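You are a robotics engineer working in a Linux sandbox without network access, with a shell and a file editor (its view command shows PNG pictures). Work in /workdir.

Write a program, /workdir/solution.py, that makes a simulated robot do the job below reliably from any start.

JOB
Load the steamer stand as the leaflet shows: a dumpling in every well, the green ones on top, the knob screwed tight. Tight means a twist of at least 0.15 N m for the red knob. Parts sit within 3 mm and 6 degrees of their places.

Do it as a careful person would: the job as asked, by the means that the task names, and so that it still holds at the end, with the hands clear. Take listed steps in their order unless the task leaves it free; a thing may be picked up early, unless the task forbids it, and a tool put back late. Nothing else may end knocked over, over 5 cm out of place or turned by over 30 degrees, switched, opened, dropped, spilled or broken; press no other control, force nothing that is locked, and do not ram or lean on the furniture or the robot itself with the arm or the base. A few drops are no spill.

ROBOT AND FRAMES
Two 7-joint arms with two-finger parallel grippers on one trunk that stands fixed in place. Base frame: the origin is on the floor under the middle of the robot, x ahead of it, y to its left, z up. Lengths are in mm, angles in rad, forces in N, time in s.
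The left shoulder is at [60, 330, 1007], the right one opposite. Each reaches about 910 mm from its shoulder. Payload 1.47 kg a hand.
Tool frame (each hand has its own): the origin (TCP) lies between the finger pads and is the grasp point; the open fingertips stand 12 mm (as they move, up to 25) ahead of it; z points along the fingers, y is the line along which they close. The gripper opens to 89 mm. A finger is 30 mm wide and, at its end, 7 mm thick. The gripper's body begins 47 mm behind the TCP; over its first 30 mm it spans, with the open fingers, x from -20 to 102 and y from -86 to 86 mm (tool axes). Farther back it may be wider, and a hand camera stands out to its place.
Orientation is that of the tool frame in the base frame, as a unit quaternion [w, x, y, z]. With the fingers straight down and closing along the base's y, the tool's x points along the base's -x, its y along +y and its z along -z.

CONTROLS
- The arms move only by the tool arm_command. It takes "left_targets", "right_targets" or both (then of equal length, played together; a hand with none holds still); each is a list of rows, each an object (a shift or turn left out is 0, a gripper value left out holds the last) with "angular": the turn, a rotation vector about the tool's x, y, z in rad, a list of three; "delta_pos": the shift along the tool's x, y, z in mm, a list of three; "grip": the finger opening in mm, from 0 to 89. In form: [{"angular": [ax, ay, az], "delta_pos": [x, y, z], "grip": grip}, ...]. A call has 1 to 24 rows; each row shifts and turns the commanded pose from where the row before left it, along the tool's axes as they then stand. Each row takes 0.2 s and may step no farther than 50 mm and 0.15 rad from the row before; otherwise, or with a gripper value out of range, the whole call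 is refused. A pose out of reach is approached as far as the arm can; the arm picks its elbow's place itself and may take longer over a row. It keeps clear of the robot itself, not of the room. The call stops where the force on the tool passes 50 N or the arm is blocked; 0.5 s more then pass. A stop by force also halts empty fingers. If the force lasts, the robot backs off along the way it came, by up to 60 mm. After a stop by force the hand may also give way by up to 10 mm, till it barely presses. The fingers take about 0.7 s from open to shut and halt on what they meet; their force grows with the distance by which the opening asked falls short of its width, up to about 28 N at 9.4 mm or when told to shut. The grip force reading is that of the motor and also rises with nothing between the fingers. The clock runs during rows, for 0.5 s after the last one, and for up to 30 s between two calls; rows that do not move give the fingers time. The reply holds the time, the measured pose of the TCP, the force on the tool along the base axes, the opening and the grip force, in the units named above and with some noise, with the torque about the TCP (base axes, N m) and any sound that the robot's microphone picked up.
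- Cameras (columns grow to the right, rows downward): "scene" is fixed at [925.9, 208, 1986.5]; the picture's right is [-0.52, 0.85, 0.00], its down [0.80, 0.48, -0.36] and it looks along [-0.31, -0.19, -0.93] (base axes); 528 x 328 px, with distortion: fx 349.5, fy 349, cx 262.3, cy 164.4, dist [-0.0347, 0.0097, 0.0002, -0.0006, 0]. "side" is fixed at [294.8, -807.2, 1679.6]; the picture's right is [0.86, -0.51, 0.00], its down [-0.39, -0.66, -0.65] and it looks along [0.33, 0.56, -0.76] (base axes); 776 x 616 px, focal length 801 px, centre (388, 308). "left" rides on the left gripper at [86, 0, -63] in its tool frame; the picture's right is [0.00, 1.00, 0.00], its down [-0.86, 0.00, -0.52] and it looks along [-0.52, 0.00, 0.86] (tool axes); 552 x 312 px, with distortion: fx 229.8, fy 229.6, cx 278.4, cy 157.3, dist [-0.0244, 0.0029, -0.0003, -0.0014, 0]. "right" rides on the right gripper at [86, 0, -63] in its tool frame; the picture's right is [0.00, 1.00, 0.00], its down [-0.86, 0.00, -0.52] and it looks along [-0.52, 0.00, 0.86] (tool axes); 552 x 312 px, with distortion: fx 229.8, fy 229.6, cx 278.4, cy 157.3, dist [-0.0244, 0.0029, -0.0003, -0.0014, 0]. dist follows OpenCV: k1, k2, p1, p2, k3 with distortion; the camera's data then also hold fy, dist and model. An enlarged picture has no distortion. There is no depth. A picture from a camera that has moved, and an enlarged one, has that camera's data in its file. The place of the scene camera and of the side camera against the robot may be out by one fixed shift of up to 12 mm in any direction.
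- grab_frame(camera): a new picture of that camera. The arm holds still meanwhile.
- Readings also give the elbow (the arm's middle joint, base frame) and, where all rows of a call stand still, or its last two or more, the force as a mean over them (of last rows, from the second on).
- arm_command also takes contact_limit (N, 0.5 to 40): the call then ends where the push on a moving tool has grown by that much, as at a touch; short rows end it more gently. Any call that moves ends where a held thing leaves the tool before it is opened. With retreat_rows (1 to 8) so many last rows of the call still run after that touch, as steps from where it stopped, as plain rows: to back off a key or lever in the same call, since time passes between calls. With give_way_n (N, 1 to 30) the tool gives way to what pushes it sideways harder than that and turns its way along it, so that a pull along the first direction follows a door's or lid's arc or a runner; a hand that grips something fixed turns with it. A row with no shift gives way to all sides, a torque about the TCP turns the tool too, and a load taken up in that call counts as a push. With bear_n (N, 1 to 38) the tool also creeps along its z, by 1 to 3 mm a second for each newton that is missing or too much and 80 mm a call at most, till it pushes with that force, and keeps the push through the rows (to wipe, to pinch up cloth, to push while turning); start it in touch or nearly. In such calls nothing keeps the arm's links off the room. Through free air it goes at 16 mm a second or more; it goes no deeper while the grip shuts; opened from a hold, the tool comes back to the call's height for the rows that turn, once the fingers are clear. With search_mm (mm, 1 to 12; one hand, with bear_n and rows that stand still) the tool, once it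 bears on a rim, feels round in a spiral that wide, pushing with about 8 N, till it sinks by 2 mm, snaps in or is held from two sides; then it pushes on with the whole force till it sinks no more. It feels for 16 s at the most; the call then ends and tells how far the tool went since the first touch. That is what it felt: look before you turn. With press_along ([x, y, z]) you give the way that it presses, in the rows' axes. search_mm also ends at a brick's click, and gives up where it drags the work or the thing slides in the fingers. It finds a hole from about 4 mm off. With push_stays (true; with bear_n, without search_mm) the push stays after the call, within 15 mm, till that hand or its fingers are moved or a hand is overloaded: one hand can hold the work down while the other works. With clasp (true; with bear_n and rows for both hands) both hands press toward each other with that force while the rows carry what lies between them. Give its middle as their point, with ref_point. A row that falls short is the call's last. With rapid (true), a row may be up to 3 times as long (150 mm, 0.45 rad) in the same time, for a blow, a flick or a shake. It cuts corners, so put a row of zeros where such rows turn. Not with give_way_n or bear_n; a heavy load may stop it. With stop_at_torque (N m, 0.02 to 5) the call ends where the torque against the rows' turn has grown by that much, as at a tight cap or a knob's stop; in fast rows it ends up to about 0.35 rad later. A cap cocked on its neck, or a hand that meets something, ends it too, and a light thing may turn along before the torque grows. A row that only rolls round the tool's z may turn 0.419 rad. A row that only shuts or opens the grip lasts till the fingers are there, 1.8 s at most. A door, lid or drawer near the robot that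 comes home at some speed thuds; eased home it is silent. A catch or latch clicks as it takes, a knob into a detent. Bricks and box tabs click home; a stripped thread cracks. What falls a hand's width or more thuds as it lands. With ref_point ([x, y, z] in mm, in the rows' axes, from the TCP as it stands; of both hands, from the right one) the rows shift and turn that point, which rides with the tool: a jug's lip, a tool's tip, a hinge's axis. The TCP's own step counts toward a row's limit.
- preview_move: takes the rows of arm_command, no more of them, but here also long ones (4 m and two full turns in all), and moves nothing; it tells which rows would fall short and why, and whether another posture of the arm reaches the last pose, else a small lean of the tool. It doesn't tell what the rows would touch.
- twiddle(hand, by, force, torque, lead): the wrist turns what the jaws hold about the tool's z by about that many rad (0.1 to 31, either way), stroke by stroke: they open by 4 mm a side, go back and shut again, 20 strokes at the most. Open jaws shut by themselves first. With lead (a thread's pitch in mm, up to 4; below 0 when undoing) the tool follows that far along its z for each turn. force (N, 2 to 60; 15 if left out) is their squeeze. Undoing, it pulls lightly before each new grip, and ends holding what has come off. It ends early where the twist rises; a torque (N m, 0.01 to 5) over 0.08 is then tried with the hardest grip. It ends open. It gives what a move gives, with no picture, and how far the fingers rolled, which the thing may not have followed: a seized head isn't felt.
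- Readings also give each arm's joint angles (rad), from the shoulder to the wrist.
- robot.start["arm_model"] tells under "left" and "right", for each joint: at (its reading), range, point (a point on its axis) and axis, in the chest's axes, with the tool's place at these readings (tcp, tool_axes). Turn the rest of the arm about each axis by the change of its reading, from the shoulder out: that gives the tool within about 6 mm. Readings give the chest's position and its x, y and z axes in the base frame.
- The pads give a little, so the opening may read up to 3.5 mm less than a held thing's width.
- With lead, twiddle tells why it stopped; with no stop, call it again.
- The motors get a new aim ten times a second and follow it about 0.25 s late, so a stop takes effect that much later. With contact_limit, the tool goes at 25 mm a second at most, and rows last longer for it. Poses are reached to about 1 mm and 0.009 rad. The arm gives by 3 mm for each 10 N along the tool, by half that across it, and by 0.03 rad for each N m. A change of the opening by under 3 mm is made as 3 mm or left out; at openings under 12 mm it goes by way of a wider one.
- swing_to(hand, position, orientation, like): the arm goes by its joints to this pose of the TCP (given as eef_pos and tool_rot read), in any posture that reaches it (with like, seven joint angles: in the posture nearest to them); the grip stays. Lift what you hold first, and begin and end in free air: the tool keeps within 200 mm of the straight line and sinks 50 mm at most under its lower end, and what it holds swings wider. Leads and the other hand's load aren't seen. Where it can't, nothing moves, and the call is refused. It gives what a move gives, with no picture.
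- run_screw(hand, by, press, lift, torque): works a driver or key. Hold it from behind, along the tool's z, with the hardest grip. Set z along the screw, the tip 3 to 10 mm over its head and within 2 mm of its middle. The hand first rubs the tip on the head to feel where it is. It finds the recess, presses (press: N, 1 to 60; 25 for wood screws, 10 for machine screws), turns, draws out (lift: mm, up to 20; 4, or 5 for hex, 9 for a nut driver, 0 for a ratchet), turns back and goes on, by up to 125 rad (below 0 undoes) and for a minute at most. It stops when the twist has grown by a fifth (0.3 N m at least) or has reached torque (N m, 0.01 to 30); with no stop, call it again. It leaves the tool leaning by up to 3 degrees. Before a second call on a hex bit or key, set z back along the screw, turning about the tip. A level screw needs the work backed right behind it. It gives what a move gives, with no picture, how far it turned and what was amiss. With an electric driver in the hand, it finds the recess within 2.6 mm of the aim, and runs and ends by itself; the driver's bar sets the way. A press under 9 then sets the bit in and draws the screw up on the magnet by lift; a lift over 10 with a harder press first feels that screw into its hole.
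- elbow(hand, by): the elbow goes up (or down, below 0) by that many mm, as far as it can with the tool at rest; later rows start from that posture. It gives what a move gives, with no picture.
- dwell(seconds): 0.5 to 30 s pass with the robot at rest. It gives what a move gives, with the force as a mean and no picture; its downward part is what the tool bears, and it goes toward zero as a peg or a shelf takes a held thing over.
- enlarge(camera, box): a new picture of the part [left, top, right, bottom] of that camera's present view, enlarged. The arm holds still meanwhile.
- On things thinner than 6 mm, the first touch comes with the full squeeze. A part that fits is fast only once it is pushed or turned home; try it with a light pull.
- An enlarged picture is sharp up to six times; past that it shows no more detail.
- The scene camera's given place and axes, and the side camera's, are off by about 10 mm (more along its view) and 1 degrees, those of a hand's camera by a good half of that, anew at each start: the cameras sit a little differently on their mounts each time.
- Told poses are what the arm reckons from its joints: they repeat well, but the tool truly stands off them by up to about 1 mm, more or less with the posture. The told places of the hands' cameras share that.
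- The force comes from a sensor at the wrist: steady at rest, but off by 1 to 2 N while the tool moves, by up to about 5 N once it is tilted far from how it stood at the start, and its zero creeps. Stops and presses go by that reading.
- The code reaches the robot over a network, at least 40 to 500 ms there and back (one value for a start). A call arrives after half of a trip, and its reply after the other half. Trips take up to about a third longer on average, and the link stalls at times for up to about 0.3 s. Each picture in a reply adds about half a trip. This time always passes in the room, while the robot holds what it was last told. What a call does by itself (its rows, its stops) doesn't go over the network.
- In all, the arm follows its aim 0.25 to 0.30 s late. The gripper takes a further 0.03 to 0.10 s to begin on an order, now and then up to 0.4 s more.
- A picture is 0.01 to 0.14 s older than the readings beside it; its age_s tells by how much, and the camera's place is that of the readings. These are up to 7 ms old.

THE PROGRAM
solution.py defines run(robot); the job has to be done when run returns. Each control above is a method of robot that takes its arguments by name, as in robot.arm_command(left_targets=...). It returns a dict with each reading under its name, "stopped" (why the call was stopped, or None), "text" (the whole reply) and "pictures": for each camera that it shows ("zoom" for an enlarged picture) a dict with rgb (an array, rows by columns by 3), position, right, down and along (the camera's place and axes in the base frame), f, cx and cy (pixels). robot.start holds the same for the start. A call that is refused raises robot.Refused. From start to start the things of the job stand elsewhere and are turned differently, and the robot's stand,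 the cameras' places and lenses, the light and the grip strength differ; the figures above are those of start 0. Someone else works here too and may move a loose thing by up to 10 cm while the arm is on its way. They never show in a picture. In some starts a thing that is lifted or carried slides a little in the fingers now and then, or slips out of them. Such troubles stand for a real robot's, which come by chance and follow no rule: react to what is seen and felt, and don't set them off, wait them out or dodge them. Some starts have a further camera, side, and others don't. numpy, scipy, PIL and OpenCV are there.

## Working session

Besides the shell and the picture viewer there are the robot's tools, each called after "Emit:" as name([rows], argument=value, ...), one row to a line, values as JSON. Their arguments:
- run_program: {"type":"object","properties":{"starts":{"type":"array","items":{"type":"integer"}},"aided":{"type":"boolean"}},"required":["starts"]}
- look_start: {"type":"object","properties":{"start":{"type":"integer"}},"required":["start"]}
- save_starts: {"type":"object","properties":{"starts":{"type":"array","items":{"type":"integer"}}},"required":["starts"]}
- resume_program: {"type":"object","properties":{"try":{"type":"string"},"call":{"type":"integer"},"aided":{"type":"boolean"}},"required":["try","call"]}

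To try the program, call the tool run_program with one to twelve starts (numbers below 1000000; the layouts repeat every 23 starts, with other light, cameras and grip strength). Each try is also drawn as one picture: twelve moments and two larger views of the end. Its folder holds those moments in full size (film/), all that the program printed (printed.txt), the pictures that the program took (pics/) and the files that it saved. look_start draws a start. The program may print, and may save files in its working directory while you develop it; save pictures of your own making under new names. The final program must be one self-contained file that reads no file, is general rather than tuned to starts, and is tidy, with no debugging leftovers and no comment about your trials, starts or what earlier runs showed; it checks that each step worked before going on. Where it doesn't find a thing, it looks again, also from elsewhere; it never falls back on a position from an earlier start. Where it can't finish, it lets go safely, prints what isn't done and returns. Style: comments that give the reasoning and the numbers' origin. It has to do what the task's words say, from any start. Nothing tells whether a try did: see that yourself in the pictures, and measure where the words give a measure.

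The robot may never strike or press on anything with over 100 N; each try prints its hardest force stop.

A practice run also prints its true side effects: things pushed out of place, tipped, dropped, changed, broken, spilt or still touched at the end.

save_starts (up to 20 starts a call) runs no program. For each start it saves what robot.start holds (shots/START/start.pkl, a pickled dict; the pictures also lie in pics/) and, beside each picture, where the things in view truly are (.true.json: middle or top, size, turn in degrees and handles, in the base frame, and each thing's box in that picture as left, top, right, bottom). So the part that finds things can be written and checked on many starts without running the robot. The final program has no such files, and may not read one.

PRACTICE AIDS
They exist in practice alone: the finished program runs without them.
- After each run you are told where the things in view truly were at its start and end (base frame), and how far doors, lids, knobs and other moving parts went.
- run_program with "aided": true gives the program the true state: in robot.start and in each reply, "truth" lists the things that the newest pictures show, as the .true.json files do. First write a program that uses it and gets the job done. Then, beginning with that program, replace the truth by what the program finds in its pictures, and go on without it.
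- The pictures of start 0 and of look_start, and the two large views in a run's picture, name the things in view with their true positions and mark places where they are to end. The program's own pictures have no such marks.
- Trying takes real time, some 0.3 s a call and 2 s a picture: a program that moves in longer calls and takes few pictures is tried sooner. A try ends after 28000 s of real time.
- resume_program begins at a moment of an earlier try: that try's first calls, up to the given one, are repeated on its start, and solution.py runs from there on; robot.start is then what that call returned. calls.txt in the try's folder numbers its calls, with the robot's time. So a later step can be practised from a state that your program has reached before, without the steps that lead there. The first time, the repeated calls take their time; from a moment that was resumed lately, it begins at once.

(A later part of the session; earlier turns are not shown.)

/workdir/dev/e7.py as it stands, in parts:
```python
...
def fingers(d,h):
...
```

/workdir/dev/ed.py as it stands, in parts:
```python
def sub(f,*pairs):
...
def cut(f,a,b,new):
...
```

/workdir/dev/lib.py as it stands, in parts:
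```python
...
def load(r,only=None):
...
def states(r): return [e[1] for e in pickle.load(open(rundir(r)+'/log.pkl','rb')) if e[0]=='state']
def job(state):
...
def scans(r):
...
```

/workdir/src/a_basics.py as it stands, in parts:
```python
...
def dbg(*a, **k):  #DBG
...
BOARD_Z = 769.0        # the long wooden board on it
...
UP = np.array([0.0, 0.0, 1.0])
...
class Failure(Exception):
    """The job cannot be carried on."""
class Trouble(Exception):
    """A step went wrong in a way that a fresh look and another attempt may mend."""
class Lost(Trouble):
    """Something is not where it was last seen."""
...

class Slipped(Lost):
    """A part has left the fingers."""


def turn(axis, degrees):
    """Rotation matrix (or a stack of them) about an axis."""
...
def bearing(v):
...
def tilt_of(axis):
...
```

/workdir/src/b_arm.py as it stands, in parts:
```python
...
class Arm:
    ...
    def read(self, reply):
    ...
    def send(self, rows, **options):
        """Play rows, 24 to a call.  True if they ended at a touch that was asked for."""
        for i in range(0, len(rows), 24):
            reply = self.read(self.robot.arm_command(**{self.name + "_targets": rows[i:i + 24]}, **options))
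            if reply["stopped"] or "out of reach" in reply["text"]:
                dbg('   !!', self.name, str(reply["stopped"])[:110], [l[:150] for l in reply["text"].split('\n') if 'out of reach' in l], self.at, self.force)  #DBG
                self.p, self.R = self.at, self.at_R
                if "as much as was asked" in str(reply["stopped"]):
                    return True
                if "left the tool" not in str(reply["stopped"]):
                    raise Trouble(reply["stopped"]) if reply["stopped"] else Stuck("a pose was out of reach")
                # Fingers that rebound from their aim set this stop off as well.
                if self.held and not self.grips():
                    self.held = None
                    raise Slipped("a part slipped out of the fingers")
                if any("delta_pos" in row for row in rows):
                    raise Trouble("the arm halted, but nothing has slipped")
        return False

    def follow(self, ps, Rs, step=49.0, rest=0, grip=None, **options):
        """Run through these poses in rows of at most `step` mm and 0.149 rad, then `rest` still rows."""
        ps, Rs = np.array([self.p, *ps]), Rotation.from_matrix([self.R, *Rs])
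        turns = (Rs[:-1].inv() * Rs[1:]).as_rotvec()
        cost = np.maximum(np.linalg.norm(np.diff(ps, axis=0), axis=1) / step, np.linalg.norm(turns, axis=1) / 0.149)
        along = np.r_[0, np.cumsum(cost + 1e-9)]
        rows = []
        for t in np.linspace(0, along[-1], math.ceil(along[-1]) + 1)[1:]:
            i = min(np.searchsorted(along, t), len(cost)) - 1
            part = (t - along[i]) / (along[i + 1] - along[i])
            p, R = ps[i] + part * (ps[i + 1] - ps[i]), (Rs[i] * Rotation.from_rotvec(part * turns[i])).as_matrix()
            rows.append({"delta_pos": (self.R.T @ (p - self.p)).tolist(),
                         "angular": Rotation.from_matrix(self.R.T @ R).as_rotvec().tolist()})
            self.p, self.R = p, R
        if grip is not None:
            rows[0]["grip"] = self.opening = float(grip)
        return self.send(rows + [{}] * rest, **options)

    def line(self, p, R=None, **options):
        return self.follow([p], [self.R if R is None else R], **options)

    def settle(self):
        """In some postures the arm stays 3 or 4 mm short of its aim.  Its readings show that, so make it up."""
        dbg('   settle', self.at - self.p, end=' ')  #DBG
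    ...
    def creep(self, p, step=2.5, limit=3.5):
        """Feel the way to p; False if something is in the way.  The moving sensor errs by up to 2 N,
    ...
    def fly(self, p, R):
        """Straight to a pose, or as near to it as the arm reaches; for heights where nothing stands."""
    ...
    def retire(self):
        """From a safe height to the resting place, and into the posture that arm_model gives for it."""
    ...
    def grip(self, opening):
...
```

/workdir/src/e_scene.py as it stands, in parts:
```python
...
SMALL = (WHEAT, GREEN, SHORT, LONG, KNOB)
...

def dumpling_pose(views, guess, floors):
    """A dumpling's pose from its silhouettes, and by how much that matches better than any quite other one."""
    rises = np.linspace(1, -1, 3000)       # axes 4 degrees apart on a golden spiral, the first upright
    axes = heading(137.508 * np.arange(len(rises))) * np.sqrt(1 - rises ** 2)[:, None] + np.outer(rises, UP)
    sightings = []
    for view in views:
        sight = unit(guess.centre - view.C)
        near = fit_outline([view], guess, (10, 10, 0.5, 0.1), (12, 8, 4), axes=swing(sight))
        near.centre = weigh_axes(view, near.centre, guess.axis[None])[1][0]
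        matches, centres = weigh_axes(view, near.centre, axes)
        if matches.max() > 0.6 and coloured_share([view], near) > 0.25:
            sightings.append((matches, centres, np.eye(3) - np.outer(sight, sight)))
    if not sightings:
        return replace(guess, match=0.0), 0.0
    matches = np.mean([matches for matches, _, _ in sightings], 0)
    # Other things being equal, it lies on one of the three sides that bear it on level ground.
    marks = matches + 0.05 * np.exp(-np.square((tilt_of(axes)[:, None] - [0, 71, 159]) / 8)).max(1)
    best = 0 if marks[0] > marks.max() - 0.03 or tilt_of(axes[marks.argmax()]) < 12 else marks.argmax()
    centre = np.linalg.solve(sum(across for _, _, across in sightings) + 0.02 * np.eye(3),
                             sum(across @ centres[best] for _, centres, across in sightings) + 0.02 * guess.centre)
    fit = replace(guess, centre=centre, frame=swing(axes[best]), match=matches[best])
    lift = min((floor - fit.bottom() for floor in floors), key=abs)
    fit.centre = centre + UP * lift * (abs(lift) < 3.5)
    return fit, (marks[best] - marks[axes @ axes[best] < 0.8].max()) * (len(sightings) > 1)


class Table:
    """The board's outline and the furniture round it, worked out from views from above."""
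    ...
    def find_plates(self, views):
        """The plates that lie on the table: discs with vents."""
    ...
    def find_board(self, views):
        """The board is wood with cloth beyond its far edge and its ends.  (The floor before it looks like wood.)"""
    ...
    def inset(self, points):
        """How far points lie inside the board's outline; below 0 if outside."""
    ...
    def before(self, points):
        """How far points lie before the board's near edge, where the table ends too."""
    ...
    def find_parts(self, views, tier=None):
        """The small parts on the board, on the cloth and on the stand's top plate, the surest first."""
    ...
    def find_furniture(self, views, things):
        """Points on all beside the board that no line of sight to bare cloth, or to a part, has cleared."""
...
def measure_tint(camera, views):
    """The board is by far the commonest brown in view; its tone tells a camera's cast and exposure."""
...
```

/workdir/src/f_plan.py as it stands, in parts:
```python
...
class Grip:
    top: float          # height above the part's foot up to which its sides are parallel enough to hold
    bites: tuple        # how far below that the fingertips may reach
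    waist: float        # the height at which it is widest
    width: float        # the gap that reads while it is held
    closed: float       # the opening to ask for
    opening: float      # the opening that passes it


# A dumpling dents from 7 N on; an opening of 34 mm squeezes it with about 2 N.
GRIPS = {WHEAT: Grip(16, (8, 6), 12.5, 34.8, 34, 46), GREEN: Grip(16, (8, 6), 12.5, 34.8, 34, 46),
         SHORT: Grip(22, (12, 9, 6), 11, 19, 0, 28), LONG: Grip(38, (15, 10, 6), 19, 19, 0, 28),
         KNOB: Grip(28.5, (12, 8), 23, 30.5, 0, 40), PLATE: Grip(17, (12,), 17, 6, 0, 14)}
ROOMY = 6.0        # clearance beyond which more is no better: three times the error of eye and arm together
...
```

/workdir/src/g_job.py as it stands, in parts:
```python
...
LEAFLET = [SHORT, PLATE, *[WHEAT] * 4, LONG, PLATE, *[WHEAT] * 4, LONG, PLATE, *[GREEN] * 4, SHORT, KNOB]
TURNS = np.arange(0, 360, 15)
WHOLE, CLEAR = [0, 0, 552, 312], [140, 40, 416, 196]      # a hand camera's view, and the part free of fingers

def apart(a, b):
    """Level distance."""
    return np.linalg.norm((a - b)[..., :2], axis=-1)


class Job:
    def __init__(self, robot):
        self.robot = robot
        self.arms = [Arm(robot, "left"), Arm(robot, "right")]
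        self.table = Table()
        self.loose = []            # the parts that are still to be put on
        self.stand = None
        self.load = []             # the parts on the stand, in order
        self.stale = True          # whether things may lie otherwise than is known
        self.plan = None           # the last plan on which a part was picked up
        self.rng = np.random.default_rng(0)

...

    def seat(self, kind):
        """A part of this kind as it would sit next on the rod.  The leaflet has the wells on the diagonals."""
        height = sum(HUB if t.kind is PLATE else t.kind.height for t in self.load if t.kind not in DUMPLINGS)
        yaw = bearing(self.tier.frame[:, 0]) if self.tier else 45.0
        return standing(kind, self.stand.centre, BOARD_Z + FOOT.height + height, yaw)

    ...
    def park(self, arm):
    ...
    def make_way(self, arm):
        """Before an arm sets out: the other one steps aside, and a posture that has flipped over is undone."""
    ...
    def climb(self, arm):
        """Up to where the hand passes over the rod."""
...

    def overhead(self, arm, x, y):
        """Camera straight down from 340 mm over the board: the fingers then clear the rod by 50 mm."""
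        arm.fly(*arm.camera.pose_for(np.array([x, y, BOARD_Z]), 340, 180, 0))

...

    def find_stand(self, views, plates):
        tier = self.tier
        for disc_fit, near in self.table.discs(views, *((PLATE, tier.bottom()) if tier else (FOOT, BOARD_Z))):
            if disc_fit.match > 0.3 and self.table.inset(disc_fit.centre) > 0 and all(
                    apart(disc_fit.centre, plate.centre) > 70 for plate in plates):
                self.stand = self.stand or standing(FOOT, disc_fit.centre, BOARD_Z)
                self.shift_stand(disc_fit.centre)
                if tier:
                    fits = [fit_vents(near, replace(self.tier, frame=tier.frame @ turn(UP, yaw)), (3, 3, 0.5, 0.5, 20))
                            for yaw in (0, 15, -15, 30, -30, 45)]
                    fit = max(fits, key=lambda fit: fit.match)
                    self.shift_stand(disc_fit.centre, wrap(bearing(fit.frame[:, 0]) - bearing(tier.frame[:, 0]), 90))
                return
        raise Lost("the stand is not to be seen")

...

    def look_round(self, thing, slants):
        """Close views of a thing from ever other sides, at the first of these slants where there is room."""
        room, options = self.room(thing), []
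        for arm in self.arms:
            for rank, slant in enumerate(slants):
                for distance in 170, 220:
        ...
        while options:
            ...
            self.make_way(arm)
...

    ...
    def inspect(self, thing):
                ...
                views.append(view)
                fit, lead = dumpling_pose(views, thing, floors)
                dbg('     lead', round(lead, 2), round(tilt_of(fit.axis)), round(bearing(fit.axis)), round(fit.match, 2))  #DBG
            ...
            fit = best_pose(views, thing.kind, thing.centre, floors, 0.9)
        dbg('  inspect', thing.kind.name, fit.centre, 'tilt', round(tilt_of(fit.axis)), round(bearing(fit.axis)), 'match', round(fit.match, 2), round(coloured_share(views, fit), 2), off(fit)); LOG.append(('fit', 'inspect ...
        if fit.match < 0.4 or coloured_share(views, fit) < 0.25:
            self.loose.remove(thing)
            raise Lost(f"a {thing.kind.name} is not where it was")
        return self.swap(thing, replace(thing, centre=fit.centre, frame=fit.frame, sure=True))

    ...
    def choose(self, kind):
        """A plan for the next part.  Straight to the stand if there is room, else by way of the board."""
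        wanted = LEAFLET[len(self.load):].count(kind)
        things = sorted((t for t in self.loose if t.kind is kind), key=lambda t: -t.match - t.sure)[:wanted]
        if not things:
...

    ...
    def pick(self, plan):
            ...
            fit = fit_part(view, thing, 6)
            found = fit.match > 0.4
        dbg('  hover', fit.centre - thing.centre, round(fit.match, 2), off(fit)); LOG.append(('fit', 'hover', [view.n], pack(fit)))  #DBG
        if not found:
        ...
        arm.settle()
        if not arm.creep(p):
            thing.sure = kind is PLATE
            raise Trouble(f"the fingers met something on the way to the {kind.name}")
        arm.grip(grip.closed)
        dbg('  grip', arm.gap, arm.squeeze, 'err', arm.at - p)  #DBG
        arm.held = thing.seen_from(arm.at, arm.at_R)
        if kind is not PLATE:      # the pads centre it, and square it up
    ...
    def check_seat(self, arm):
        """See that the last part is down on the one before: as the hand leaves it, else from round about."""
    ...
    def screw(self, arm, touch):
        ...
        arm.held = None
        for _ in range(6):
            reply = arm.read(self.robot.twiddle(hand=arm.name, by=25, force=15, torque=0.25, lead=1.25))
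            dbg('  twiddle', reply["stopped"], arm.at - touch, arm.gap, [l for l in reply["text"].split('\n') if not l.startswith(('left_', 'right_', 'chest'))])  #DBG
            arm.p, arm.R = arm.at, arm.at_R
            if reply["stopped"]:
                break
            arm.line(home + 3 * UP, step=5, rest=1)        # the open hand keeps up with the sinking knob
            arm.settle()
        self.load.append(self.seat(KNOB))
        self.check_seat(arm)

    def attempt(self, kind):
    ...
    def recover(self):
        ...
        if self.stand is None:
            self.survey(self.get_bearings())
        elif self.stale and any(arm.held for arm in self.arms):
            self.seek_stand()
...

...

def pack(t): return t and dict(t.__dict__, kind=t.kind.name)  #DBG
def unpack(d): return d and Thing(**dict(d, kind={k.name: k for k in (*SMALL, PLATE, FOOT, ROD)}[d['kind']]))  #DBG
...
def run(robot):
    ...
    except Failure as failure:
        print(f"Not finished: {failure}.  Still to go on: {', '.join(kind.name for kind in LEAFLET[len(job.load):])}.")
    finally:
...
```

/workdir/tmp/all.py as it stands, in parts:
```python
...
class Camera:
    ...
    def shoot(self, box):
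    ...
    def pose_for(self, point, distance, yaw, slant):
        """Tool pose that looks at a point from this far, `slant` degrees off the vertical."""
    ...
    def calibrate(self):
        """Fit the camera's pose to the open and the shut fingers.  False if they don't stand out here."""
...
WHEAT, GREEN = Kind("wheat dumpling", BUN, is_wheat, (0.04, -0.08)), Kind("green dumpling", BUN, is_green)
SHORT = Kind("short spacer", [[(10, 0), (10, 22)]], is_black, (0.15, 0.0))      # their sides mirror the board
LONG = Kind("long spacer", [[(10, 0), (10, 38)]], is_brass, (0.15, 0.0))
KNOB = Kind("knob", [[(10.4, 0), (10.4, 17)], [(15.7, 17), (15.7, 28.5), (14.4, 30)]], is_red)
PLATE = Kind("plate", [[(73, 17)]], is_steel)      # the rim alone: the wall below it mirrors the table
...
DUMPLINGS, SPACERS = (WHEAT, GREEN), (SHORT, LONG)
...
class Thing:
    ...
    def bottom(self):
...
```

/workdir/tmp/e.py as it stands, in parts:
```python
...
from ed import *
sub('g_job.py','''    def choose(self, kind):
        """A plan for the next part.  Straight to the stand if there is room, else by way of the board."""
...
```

View /workdir/tmp/m1.png

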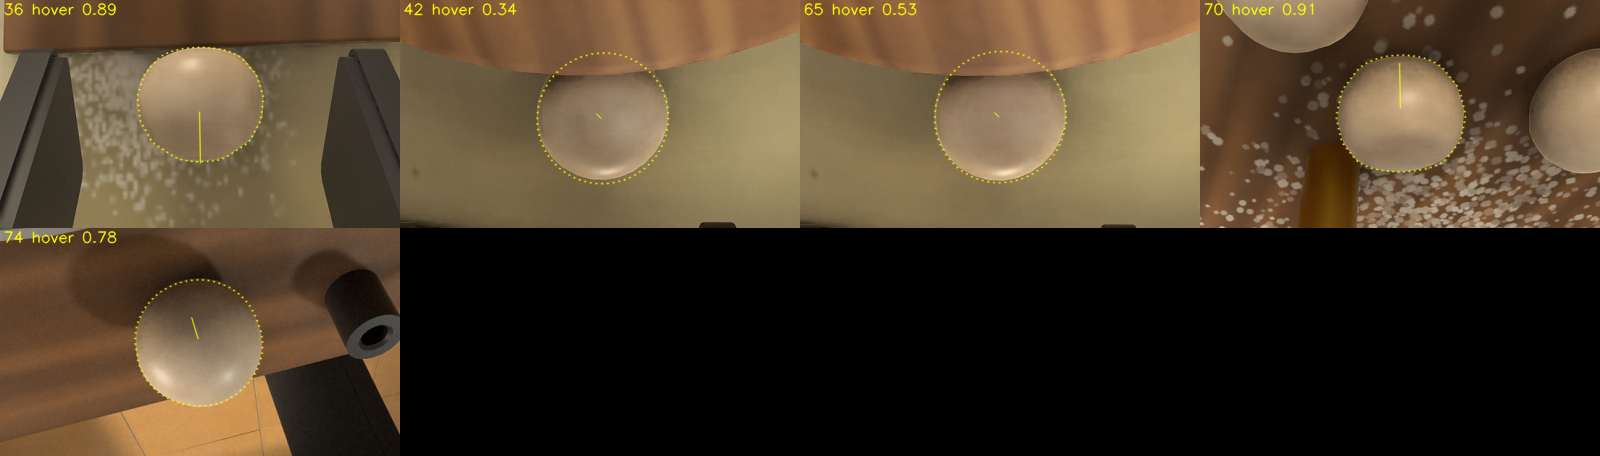

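```bash
cd /workdir && cat runs/02[2-9]_*/dbg.txt 2>/dev/null | grep "^  grip 3[0-9]\|^  grip 2[5-9]" | awk '{print $2, $3}' | sort -n | awk '{printf "%s/%s ", $1, $2}'; echo; ls dev; sed -n 1,60p runs/029_start1/calls.txt | cut -c1-160 | tail -5; grep -n "grip" runs/029_start1/calls.txt | sed -n 20,30p | cut -c1-200
```

```text
30.7/18.0 31.3/19.7 31.3/22.0 31.5/27.7 31.5/27.8 31.6/22.5 31.6/22.9 32.0/0.1 32.3/20.8 34.6/3.2 34.7/1.8 34.7/2.3 34.7/2.9 34.7/2.9 34.7/3.4 34.8/1.8 34.8/2.1 34.9/2.0 34.9/2.8 34.9/2.8 34.9/3.0 35.0/2.0 35.0/2.4 35.0/3.0 35.0/3.1 35.0/4.6 35.1/2.3 35.2/1.8 35.2/2.1 35.2/2.3 35.2/2.6 35.2/2.7 35.2/2.7 35.2/2.7 35.2/2.8 35.2/3.0 35.2/3.1 35.2/3.1 35.2/3.1 35.2/3.1 35.3/1.7 35.3/2.0 35.3/2.1 35.3/2.1 35.3/2.2 35.3/2.3 35.3/2.4 35.3/2.6 35.3/2.6 35.3/2.7 35.3/2.7 35.3/2.7 35.3/2.9 35.3/3.1 35.3/3.2 35.3/3.5 35.5/2.4 35.6/3.0 36.1/2.8 
ba.py
base.py
build.py
c1.py
c2.py
col.py
d1.py
d2.py
d3.py
d4.py
d5.py
d6.py
e1.py
e2.py
e3.py
e4.py
e5.py
e6.py
e7.py
e8.py
e9.py
ed.py
f1.py
f2.py
f3.py
fits.py
g1.py
h1.py
h2.py
i1.py
i2.py
i3.py
i4.py
i5.py
i6.py
i7.py
i8.py
insp.py
k1.py
k2.py
kin.py
lay.py
lib.py
map.py
map2.py
pl.py
pol.py
prof.py
prof2.py
prof3.py
s1.py
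show.py
t1.py
t2.py
t3.py
v0.py
56 82.7 s enlarge
57 83.1 s enlarge
58 85.5 s arm_command
59 85.7 s enlarge
60 86.1 s enlarge
```

```bash
cd /workdir && ls runs/028_start20 | head; for s in 17 20 22; do tail -8 runs/028_start$s/dbg.txt | cut -c1-250; python3 - <<E
import sys; sys.path.insert(0,'dev')
from lib import *
L=pickle.load(open('runs/028_start$s/log.pkl','rb'))
seq=[]
for e in L:
    if e[0]=='truth':
        for t in e[1]:
            if t['name']=='steamer stand':
                k=(tuple(t['centre']),t['yaw'])
                if not seq or seq[-1]!=k: seq.append(k)
print(seq)
print([t for e in L[-3:] if e[0]=='truth' for t in e[1] if 'stand' in t['name'] or 'knob' in t['name']][:2])
E
done
```

```text
calls.txt
dbg.txt
film
film.png
log.pkl
pics
printed.txt
solution.py
right_tool_rot: [-0.001, 0.867, -0.499, -0.002]
right_wrist_force: [-0.5, 0.4, 0.1]
right_mean force: [-0.39, 0.21, 0.1]
right_ft_torque: [-0.06, -0.08, 0.0]
right_finger_gap: 46.1
right_grasp_force: 0.1
right_jo
  seated [-0.    0.27  0.58] 0.83 tilt 0.0 yaw 44.8 <[-0.66  0.93 25.08] 0 -41.0>
[((628.0, -10.0, 853.0), -90.0), ((629.0, -10.0, 853.0), -90.0), ((628.0, -10.0, 853.0), -90.0), ((629.0, -10.0, 853.0), -90.0), ((628.0, -10.0, 853.0), -90.0), ((627.0, -11.0, 853.0), -90.0), ((625.0, -13.0, 853.0), -90.0), ((625.0, -12.0, 853.0), -90.0), ((625.0, -12.0, 853.0), -99.0)]
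[{'name': 'steamer stand', 'centre': [625.0, -12.0, 853.0], 'size': [128.0, 128.0, 169.0], 'yaw': -99.0, 'tilt': 0, 'foot_top_z': [769.0, 938.0]}, {'name': 'steamer stand', 'centre': [625.0, -12.0, 853.0], 'size': [128.0, 128.0, 169.0], 'yaw': -99.0, 'tilt': 0, 'foot_top_z': [769.0, 938.0]}]
right_tool_rot: [-0.001, 1.0, 0.002, 0.003]
right_wrist_force: [-0.3, -0.3, 0.1]
right_mean force: [-0.27, -0.19, 0.12]
right_ft_torque: [0.04, -0.07, -0.01]
right_finger_gap: 60.0
right_grasp_force: 0.0
righ
  seated [-0.27 -0.39  1.08] 0.91 tilt 0.0 yaw 44.7 <[ 0.23  0.94 36.58] 0 79.0>
[((578.0, 90.0, 853.0), -90.0), ((579.0, 90.0, 853.0), -90.0), ((578.0, 90.0, 854.0), -90.0), ((579.0, 90.0, 853.0), -91.0), ((578.0, 90.0, 853.0), -91.0), ((578.0, 89.0, 853.0), -102.0)]
[{'name': 'steamer stand', 'centre': [578.0, 89.0, 853.0], 'size': [128.0, 128.0, 169.0], 'yaw': -102.0, 'tilt': 0, 'foot_top_z': [769.0, 938.0]}, {'name': 'steamer stand', 'centre': [578.0, 89.0, 853.0], 'size': [128.0, 128.0, 169.0], 'yaw': -102.0, 'tilt': 0, 'foot_top_z': [769.0, 938.0]}]
right_tool_rot: [-0.005, 0.993, -0.12, -0.002]
right_wrist_force: [-0.2, 0.5, -0.4]
right_mean force: [-0.12, 0.44, -0.42]
right_ft_torque: [-0.07, -0.03, 0.0]
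right_finger_gap: 45.4
right_grasp_force: 0.1
right_joi
  seated [-0.19  0.28  0.38] 0.88 tilt 0.0 yaw 45.8 <[ 1.65 -1.68 24.88] 0 107.0>
[((624.0, -8.0, 853.0), -90.0), ((624.0, -9.0, 853.0), -90.0), ((624.0, -8.0, 853.0), -90.0), ((624.0, -8.0, 853.0), -96.0)]
[{'name': 'steamer stand', 'centre': [624.0, -8.0, 853.0], 'size': [128.0, 128.0, 169.0], 'yaw': -96.0, 'tilt': 0, 'foot_top_z': [769.0, 938.0]}, {'name': 'steamer stand', 'centre': [624.0, -8.0, 853.0], 'size': [128.0, 128.0, 169.0], 'yaw': -96.0, 'tilt': 0, 'foot_top_z': [769.0, 938.0]}]
```

```bash
cd /workdir && cat dev/ed.py && python3 - <<'E'
import sys; sys.path.insert(0,'dev'); from ed import *
# A: resume after a false halt
sub('a_basics.py','''class Slipped(Lost):''','''class Halted(Exception):
    """The arm stopped as for a slip, but the part is still in the fingers."""


class Slipped(Lost):''')
sub('b_arm.py','''                    raise Trouble("the arm halted, but nothing has slipped")''','''                    raise Halted''')
sub('b_arm.py','''        return self.send(rows + [{}] * rest, **options)
''','''        try:
            return self.send(rows + [{}] * rest, **options)
        except Halted:       # go on from the stretch on which the hand stands
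            away = np.linalg.norm(ps - self.p, axis=1)
            i = 1 + np.argmin(away[:-1] + away[1:] - np.linalg.norm(np.diff(ps, axis=0), axis=1))
            return self.follow(ps[i:], Rs[i:].as_matrix(), step, rest, **options)
''')
# B: two-step closing
sub('f_plan.py','''    closed: float       # the opening to ask for''','''    closing: tuple      # the openings to ask for, one after the other''')
sub('f_plan.py','''# A dumpling dents from 7 N on; an opening of 34 mm squeezes it with about 2 N.
GRIPS = {WHEAT: Grip(16, (8, 6), 12.5, 34.8, 34, 46), GREEN: Grip(16, (8, 6), 12.5, 34.8, 34, 46),
         SHORT: Grip(22, (12, 9, 6), 11, 19, 0, 28), LONG: Grip(38, (15, 10, 6), 19, 19, 0, 28),
         KNOB: Grip(28.5, (12, 8), 23, 30.5, 0, 40), PLATE: Grip(17, (12,), 17, 6, 0, 14)}''',
'''# A dumpling dents from 7 N on; an opening of 34 mm squeezes it with about 2 N.  The fingers may
# overshoot a long stroke by 3 mm, so they halt just short of it first.
GRIPS = {**dict.fromkeys(DUMPLINGS, Grip(16, (8, 6), 12.5, 34.8, (38, 34), 46)),
         SHORT: Grip(22, (12, 9, 6), 11, 19, (0,), 28), LONG: Grip(38, (15, 10, 6), 19, 19, (0,), 28),
         KNOB: Grip(28.5, (12, 8), 23, 30.5, (0,), 40), PLATE: Grip(17, (12,), 17, 6, (0,), 14)}''')
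sub('g_job.py','''        arm.grip(grip.closed)
''','''        for opening in grip.closing:
            arm.grip(opening)
''')
# E, F
sub('g_job.py','''            found = fit.match > 0.4
        dbg('  hover\'''','''            found = fit.match > 0.3       # a neighbour may hide a third of it
        dbg('  hover\'''')
sub('g_job.py','''        if not arm.creep(p):
            thing.sure = kind is PLATE
            raise Trouble(f"the fingers met something on the way to the {kind.name}")
''','''        if not arm.creep(p):
            if np.linalg.norm(arm.at - p) > 2:
                thing.sure = kind is PLATE
                raise Trouble(f"the fingers met something on the way to the {kind.name}")
            arm.line(arm.at - plan.way, rest=1)
''')
sub('e_scene.py','''def dumpling_pose(views, guess, floors):''','''def dumpling_pose(views, guess):''')
sub('e_scene.py','''    lift = min((floor - fit.bottom() for floor in floors), key=abs)
    fit.centre = centre + UP * lift * (abs(lift) < 3.5)
''','')
sub('g_job.py','dumpling_pose(views, thing, floors)','dumpling_pose(views, thing)')
sub('g_job.py','''        dbg('  inspect', thing.kind.name''','''        lift = min((floor - fit.bottom() for floor in floors), key=abs)      # the floors are known better than that
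        fit.centre = fit.centre + UP * lift * (abs(lift) < 4)
        dbg('  inspect', thing.kind.name''')
# C: phantoms
sub('g_job.py','''            self.loose.remove(thing)
            raise Lost(f"a {thing.kind.name} is not where it was")
''','''            self.strike_off(thing)
''')
sub('g_job.py','''            self.loose.remove(thing)
            raise Lost(f"a {kind.name} is not where it was")
''','''            self.strike_off(thing)
''')
sub('g_job.py','''    def look_round(self''','''    def strike_off(self, thing):
        self.loose.remove(thing)
        self.phantoms.append(thing)
        raise Lost(f"a {thing.kind.name} is not where it was")

    def look_round(self''')
sub('g_job.py','''        self.stand = None
''','''        self.phantoms = []         # parts that a close look did not bear out: moved since, or flour or print
        self.stand = None
''')
# D: survey
cut('g_job.py','    def overhead(self','    def find_stand(','''    def overhead(self, arm, x, y, slant=0.0):
        """The camera 340 mm over this place on the board: the fingers then clear the rod by 45 mm."""
        arm.fly(*arm.camera.pose_for(np.array([x, y, BOARD_Z + 340]), 0, 180, slant))

    # ---- looking round ----
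    def get_bearings(self):
        """Calibrate the cameras and find the board."""
        views = []
        for arm in self.arms:
            arm.retire()
        for arm in self.arms:
            for x, y in (740, 260), (620, 260), (700, 120), (700, 420):
                self.overhead(arm, x, arm.side * y)
                if arm.camera.calibrate():
                    break
            self.overhead(arm, 620, arm.side * 260)
            views.append(arm.camera.shoot(WHOLE))
            measure_tint(arm.camera, views[-1:])
            self.park(arm)
        self.table.find_board(views)

    def scan(self, rows, slant=0.0):
        """Overlapping close views, each 230 mm by 408, and wide ones of what stands behind the board.

        Rows give the camera's places from the board's middle.  Later scans are offset, to see other sides."""
        views, wide = [], []
        middle = self.table.middle + [0, 0 if self.stand is None else self.rng.uniform(-40, 40)]
        for arm in self.arms:
            self.make_way(arm)
            self.climb(arm)
            arm.grip(89)
            for x, ys in rows:
                for y in ys:       # any nearer, and the wrist would meet the trunk
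                    self.overhead(arm, max(middle[0] + x, 440 - 9 * slant), middle[1] + arm.side * y, slant)
                    views.append(arm.camera.shoot(CLEAR))
                    if x > Table.HALF[0]:
                        wide.append(arm.camera.shoot(WHOLE))
            if not slant:
                measure_tint(arm.camera, [view for view in views if view.camera is arm.camera and view.C[0] > 500])
            self.park(arm)
        return views, wide

    def survey(self):
        """Find the stand, the loose parts and the furniture anew."""
        views, wide = self.scan(SCAN)
        if self.stand is None:
            self.table.find_board(views + wide)
        plates = self.table.find_plates(views)
        self.find_stand(views, plates)
        found = plates + self.table.find_parts(views, self.tier)
        # A part that has rolled under the rim of a bowl shows only at a slant.
        if any(sum(t.kind is kind and t.match > 0.65 for t in self.sift(found)) < self.wanted(kind) for kind in SMALL):
            views += self.scan(SCAN[1:2], -20)[0]
            found = plates + self.table.find_parts(views, self.tier)
        self.loose = list(self.sift(found))
        dbg('survey', self.stand.centre, len(views), [(k.name[:5], [round(float(t.match), 2) for t in self.loose if t.kind is k]) for k in (*SMALL, PLATE)])  #DBG
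        self.table.find_furniture(views + wide, [self.stand, *self.loose])

    def sift(self, found):
        """The loose ones among these parts, with what is known of them from before."""
        for thing in found:
            at_its_place = lambda things, reach: [
                t for t in things if t.kind is thing.kind and np.linalg.norm(t.centre - thing.centre) < reach]
            if known := at_its_place(self.loose, 5):
                yield known[0]
            elif not at_its_place(self.load, 12):
                # At the outset a part well inside the board stands; one at its edge, or a new one, may have tumbled.
                sure = not self.loose + self.load and tilt_of(thing.axis) < 10 and self.table.inset(thing.centre) > 9
                yield replace(thing, sure=thing.sure or sure and thing.match > 0.7,
                              match=thing.match - 0.3 * len(at_its_place(self.phantoms, 15)))

''')
sub('g_job.py','''

def apart(a, b):''','''SCAN = [(151, (100, 300, 500)), (15, (600, 400, 200, 0)), (-131, (100, 300, 500))]     # that part lies 58 mm ahead


def apart(a, b):''')
sub('g_job.py','''    def seat(self, kind):''','''    def wanted(self, kind):
        return LEAFLET[len(self.load):].count(kind)

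    def seat(self, kind):''')
sub('g_job.py','''        wanted = LEAFLET[len(self.load):].count(kind)
        things = sorted((t for t in self.loose if t.kind is kind), key=lambda t: -t.match - t.sure)[:wanted]''','''        things = sorted((t for t in self.loose if t.kind is kind), key=lambda t: -t.match - t.sure)[:self.wanted(kind)]''')
sub('g_job.py','''            self.survey(self.get_bearings())
        elif self.stale and any''','''            self.get_bearings()
        if self.stale and any''')
# G
sub('g_job.py','''        for _ in range(6):
            reply = arm.read(self.robot.twiddle(hand=arm.name, by=25, force=15, torque=0.25, lead=1.25))''','''        for _ in range(6):
            reply = arm.read(self.robot.twiddle(hand=arm.name, by=25, force=15, torque=TWIST, lead=1.25))''')
sub('g_job.py','''            if reply["stopped"]:
                break
            arm.line(home + 3 * UP, step=5, rest=1)        # the open hand keeps up with the sinking knob
            arm.settle()
        self.load.append(self.seat(KNOB))
        self.check_seat(arm)
''','''            if tight := "rose to the torque asked for" in str(reply["stopped"]):
                break
            arm.line(home + 3 * UP, step=5, rest=1)        # the open hand keeps up with the sinking knob
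            arm.settle()
        probe(arm)  #DBG
        self.load.append(self.seat(KNOB))
        self.check_seat(arm)
        if not tight:
            raise Failure("the knob is screwed down, but the wrist has not felt it come tight")
''')
sub('g_job.py','''TURNS = np''','''TWIST = 0.22           # N m: well over the 0.15 asked for, and too little to spin the loaded stand on the board
TURNS = np''')
sub('g_job.py','''def pack(t)''','''def probe(arm):  #DBG
    R0, z0 = arm.R, arm.torque[2]; arm.grip(0); out = [round(z0, 2), round(arm.torque[2], 2), round(np.degrees(arm.joints[6]))]  #DBG
    for k in range(7):  #DBG
        arm.line(arm.p, arm.R @ turn(UP, 1.5), rest=2); out.append((round(float(bearing((R0.T @ arm.at_R)[:, 0])), 1), float(arm.torque[2])))  #DBG
    dbg('  probe', out); arm.grip(46)  #DBG
def pack(t)''')
sub('g_job.py','''        print(f"Not finished: {failure}.  Still to go on: {', '.join(kind.name for kind in LEAFLET[len(job.load):])}.")''',
'''        print(f"Not finished: {failure}.")
        print(f"Still to go on: {', '.join(kind.name for kind in LEAFLET[len(job.load):]) or 'nothing'}.")''')
E
cat dev/build.py; grep -n "seek_stand" -A14 src/g_job.py | tail -16
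```

```text
def sub(f,*pairs):
    f='/workdir/src/'+f; s=open(f).read()
    for a,b in zip(pairs[::2],pairs[1::2]):
        assert s.count(a)==1,(f,a,s.count(a))
        s=s.replace(a,b)
    open(f,'w').write(s)
def cut(f,a,b,new):
    "replace from the start of a up to the start of b"
    f='/workdir/src/'+f; s=open(f).read(); assert s.count(a)==1,(a,s.count(a)); i=s.index(a); k=s.index(b,i+1) if b else len(s)
    open(f,'w').write(s[:i]+new+s[k:])
import glob,sys,re
src=''.join(open(f).read() for f in sorted(glob.glob('/workdir/src/*.py')))
if 'final' in sys.argv:
    src=''.join(l for l in src.splitlines(True) if not l.rstrip().endswith('#DBG'))
for a in sys.argv[1:]:
    if a.endswith('.py'): src+=open(a).read()
open('/workdir/solution.py','w').write(src.rstrip()+'\n'); compile(src,'s','exec'); print(len(src.splitlines()),'lines')
578-
579:    def seek_stand(self):
580-        """While one hand is full, the other looks where the stand has got to."""
581-        arm = next(arm for arm in self.arms if arm.held is None)
582-        self.make_way(arm)
583-        self.climb(arm)
584-        arm.grip(89)
585-        views = []
586-        for x, y in (60, 90), (60, -90), (-60, -90), (-60, 90):
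587-            self.overhead(arm, max(self.table.middle[0] + x - 58, 440), self.stand.centre[1] + y)
588-            views.append(arm.camera.shoot(CLEAR))
589-        self.find_stand(views, [thing for thing in self.loose if thing.kind is PLATE])
590-        self.park(arm)
591-
592-    def work(self):
593-        if restore(self): self.stale = False  #DBG
```

```bash
cd /workdir && python3 dev/build.py && python3 - <<'E'
import sys; sys.path.insert(0,'dev')
from lib import *
import time
for r in '029_start10','029_start3':
    Z,W=scans(r)[0]; j=job(states(r)[0]); n=len(j.table.furniture)
    j.table.find_furniture(Z+W[2:],[j.stand,*j.loose]); print(n,len(j.table.furniture))
    found=j.table.find_parts(Z); j.loose=[]; print([(t.kind.name[:5],round(t.match,2),bool(t.sure)) for t in j.sift(found)])
E
(while true; do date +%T; free -m | sed -n 2p; sleep 120; done > tmp/mem.txt 2>&1 &)
```

```text
1956 lines
20248 20136
[('green', np.float64(0.97), False), ('wheat', np.float64(0.95), True), ('wheat', np.float64(0.95), True), ('wheat', np.float64(0.92), True), ('wheat', np.float64(0.92), False), ('wheat', np.float64(0.91), True), ('wheat', np.float64(0.9), True), ('long ', np.float64(0.89), True), ('green', np.float64(0.89), False), ('wheat', np.float64(0.88), True), ('long ', np.float64(0.87), True), ('green', np.float64(0.87), False), ('green', np.float64(0.86), True), ('wheat', np.float64(0.86), True), ('short', np.float64(0.84), True), ('short', np.float64(0.8), True)]
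19985 19907
[('wheat', np.float64(1.0), False), ('wheat', np.float64(1.0), False), ('wheat', np.float64(0.99), False), ('wheat', np.float64(0.99), False), ('wheat', np.float64(0.92), True), ('short', np.float64(0.9), False), ('green', np.float64(0.9), False), ('long ', np.float64(0.9), True), ('long ', np.float64(0.89), True), ('knob', np.float64(0.89), True), ('short', np.float64(0.89), True), ('wheat', np.float64(0.89), False), ('green', np.float64(0.88), False), ('wheat', np.float64(0.88), True), ('green', np.float64(0.86), False), ('green', np.float64(0.86), True), ('wheat', np.float64(0.84), True), ('wheat', np.float64(0.64), False)]
```

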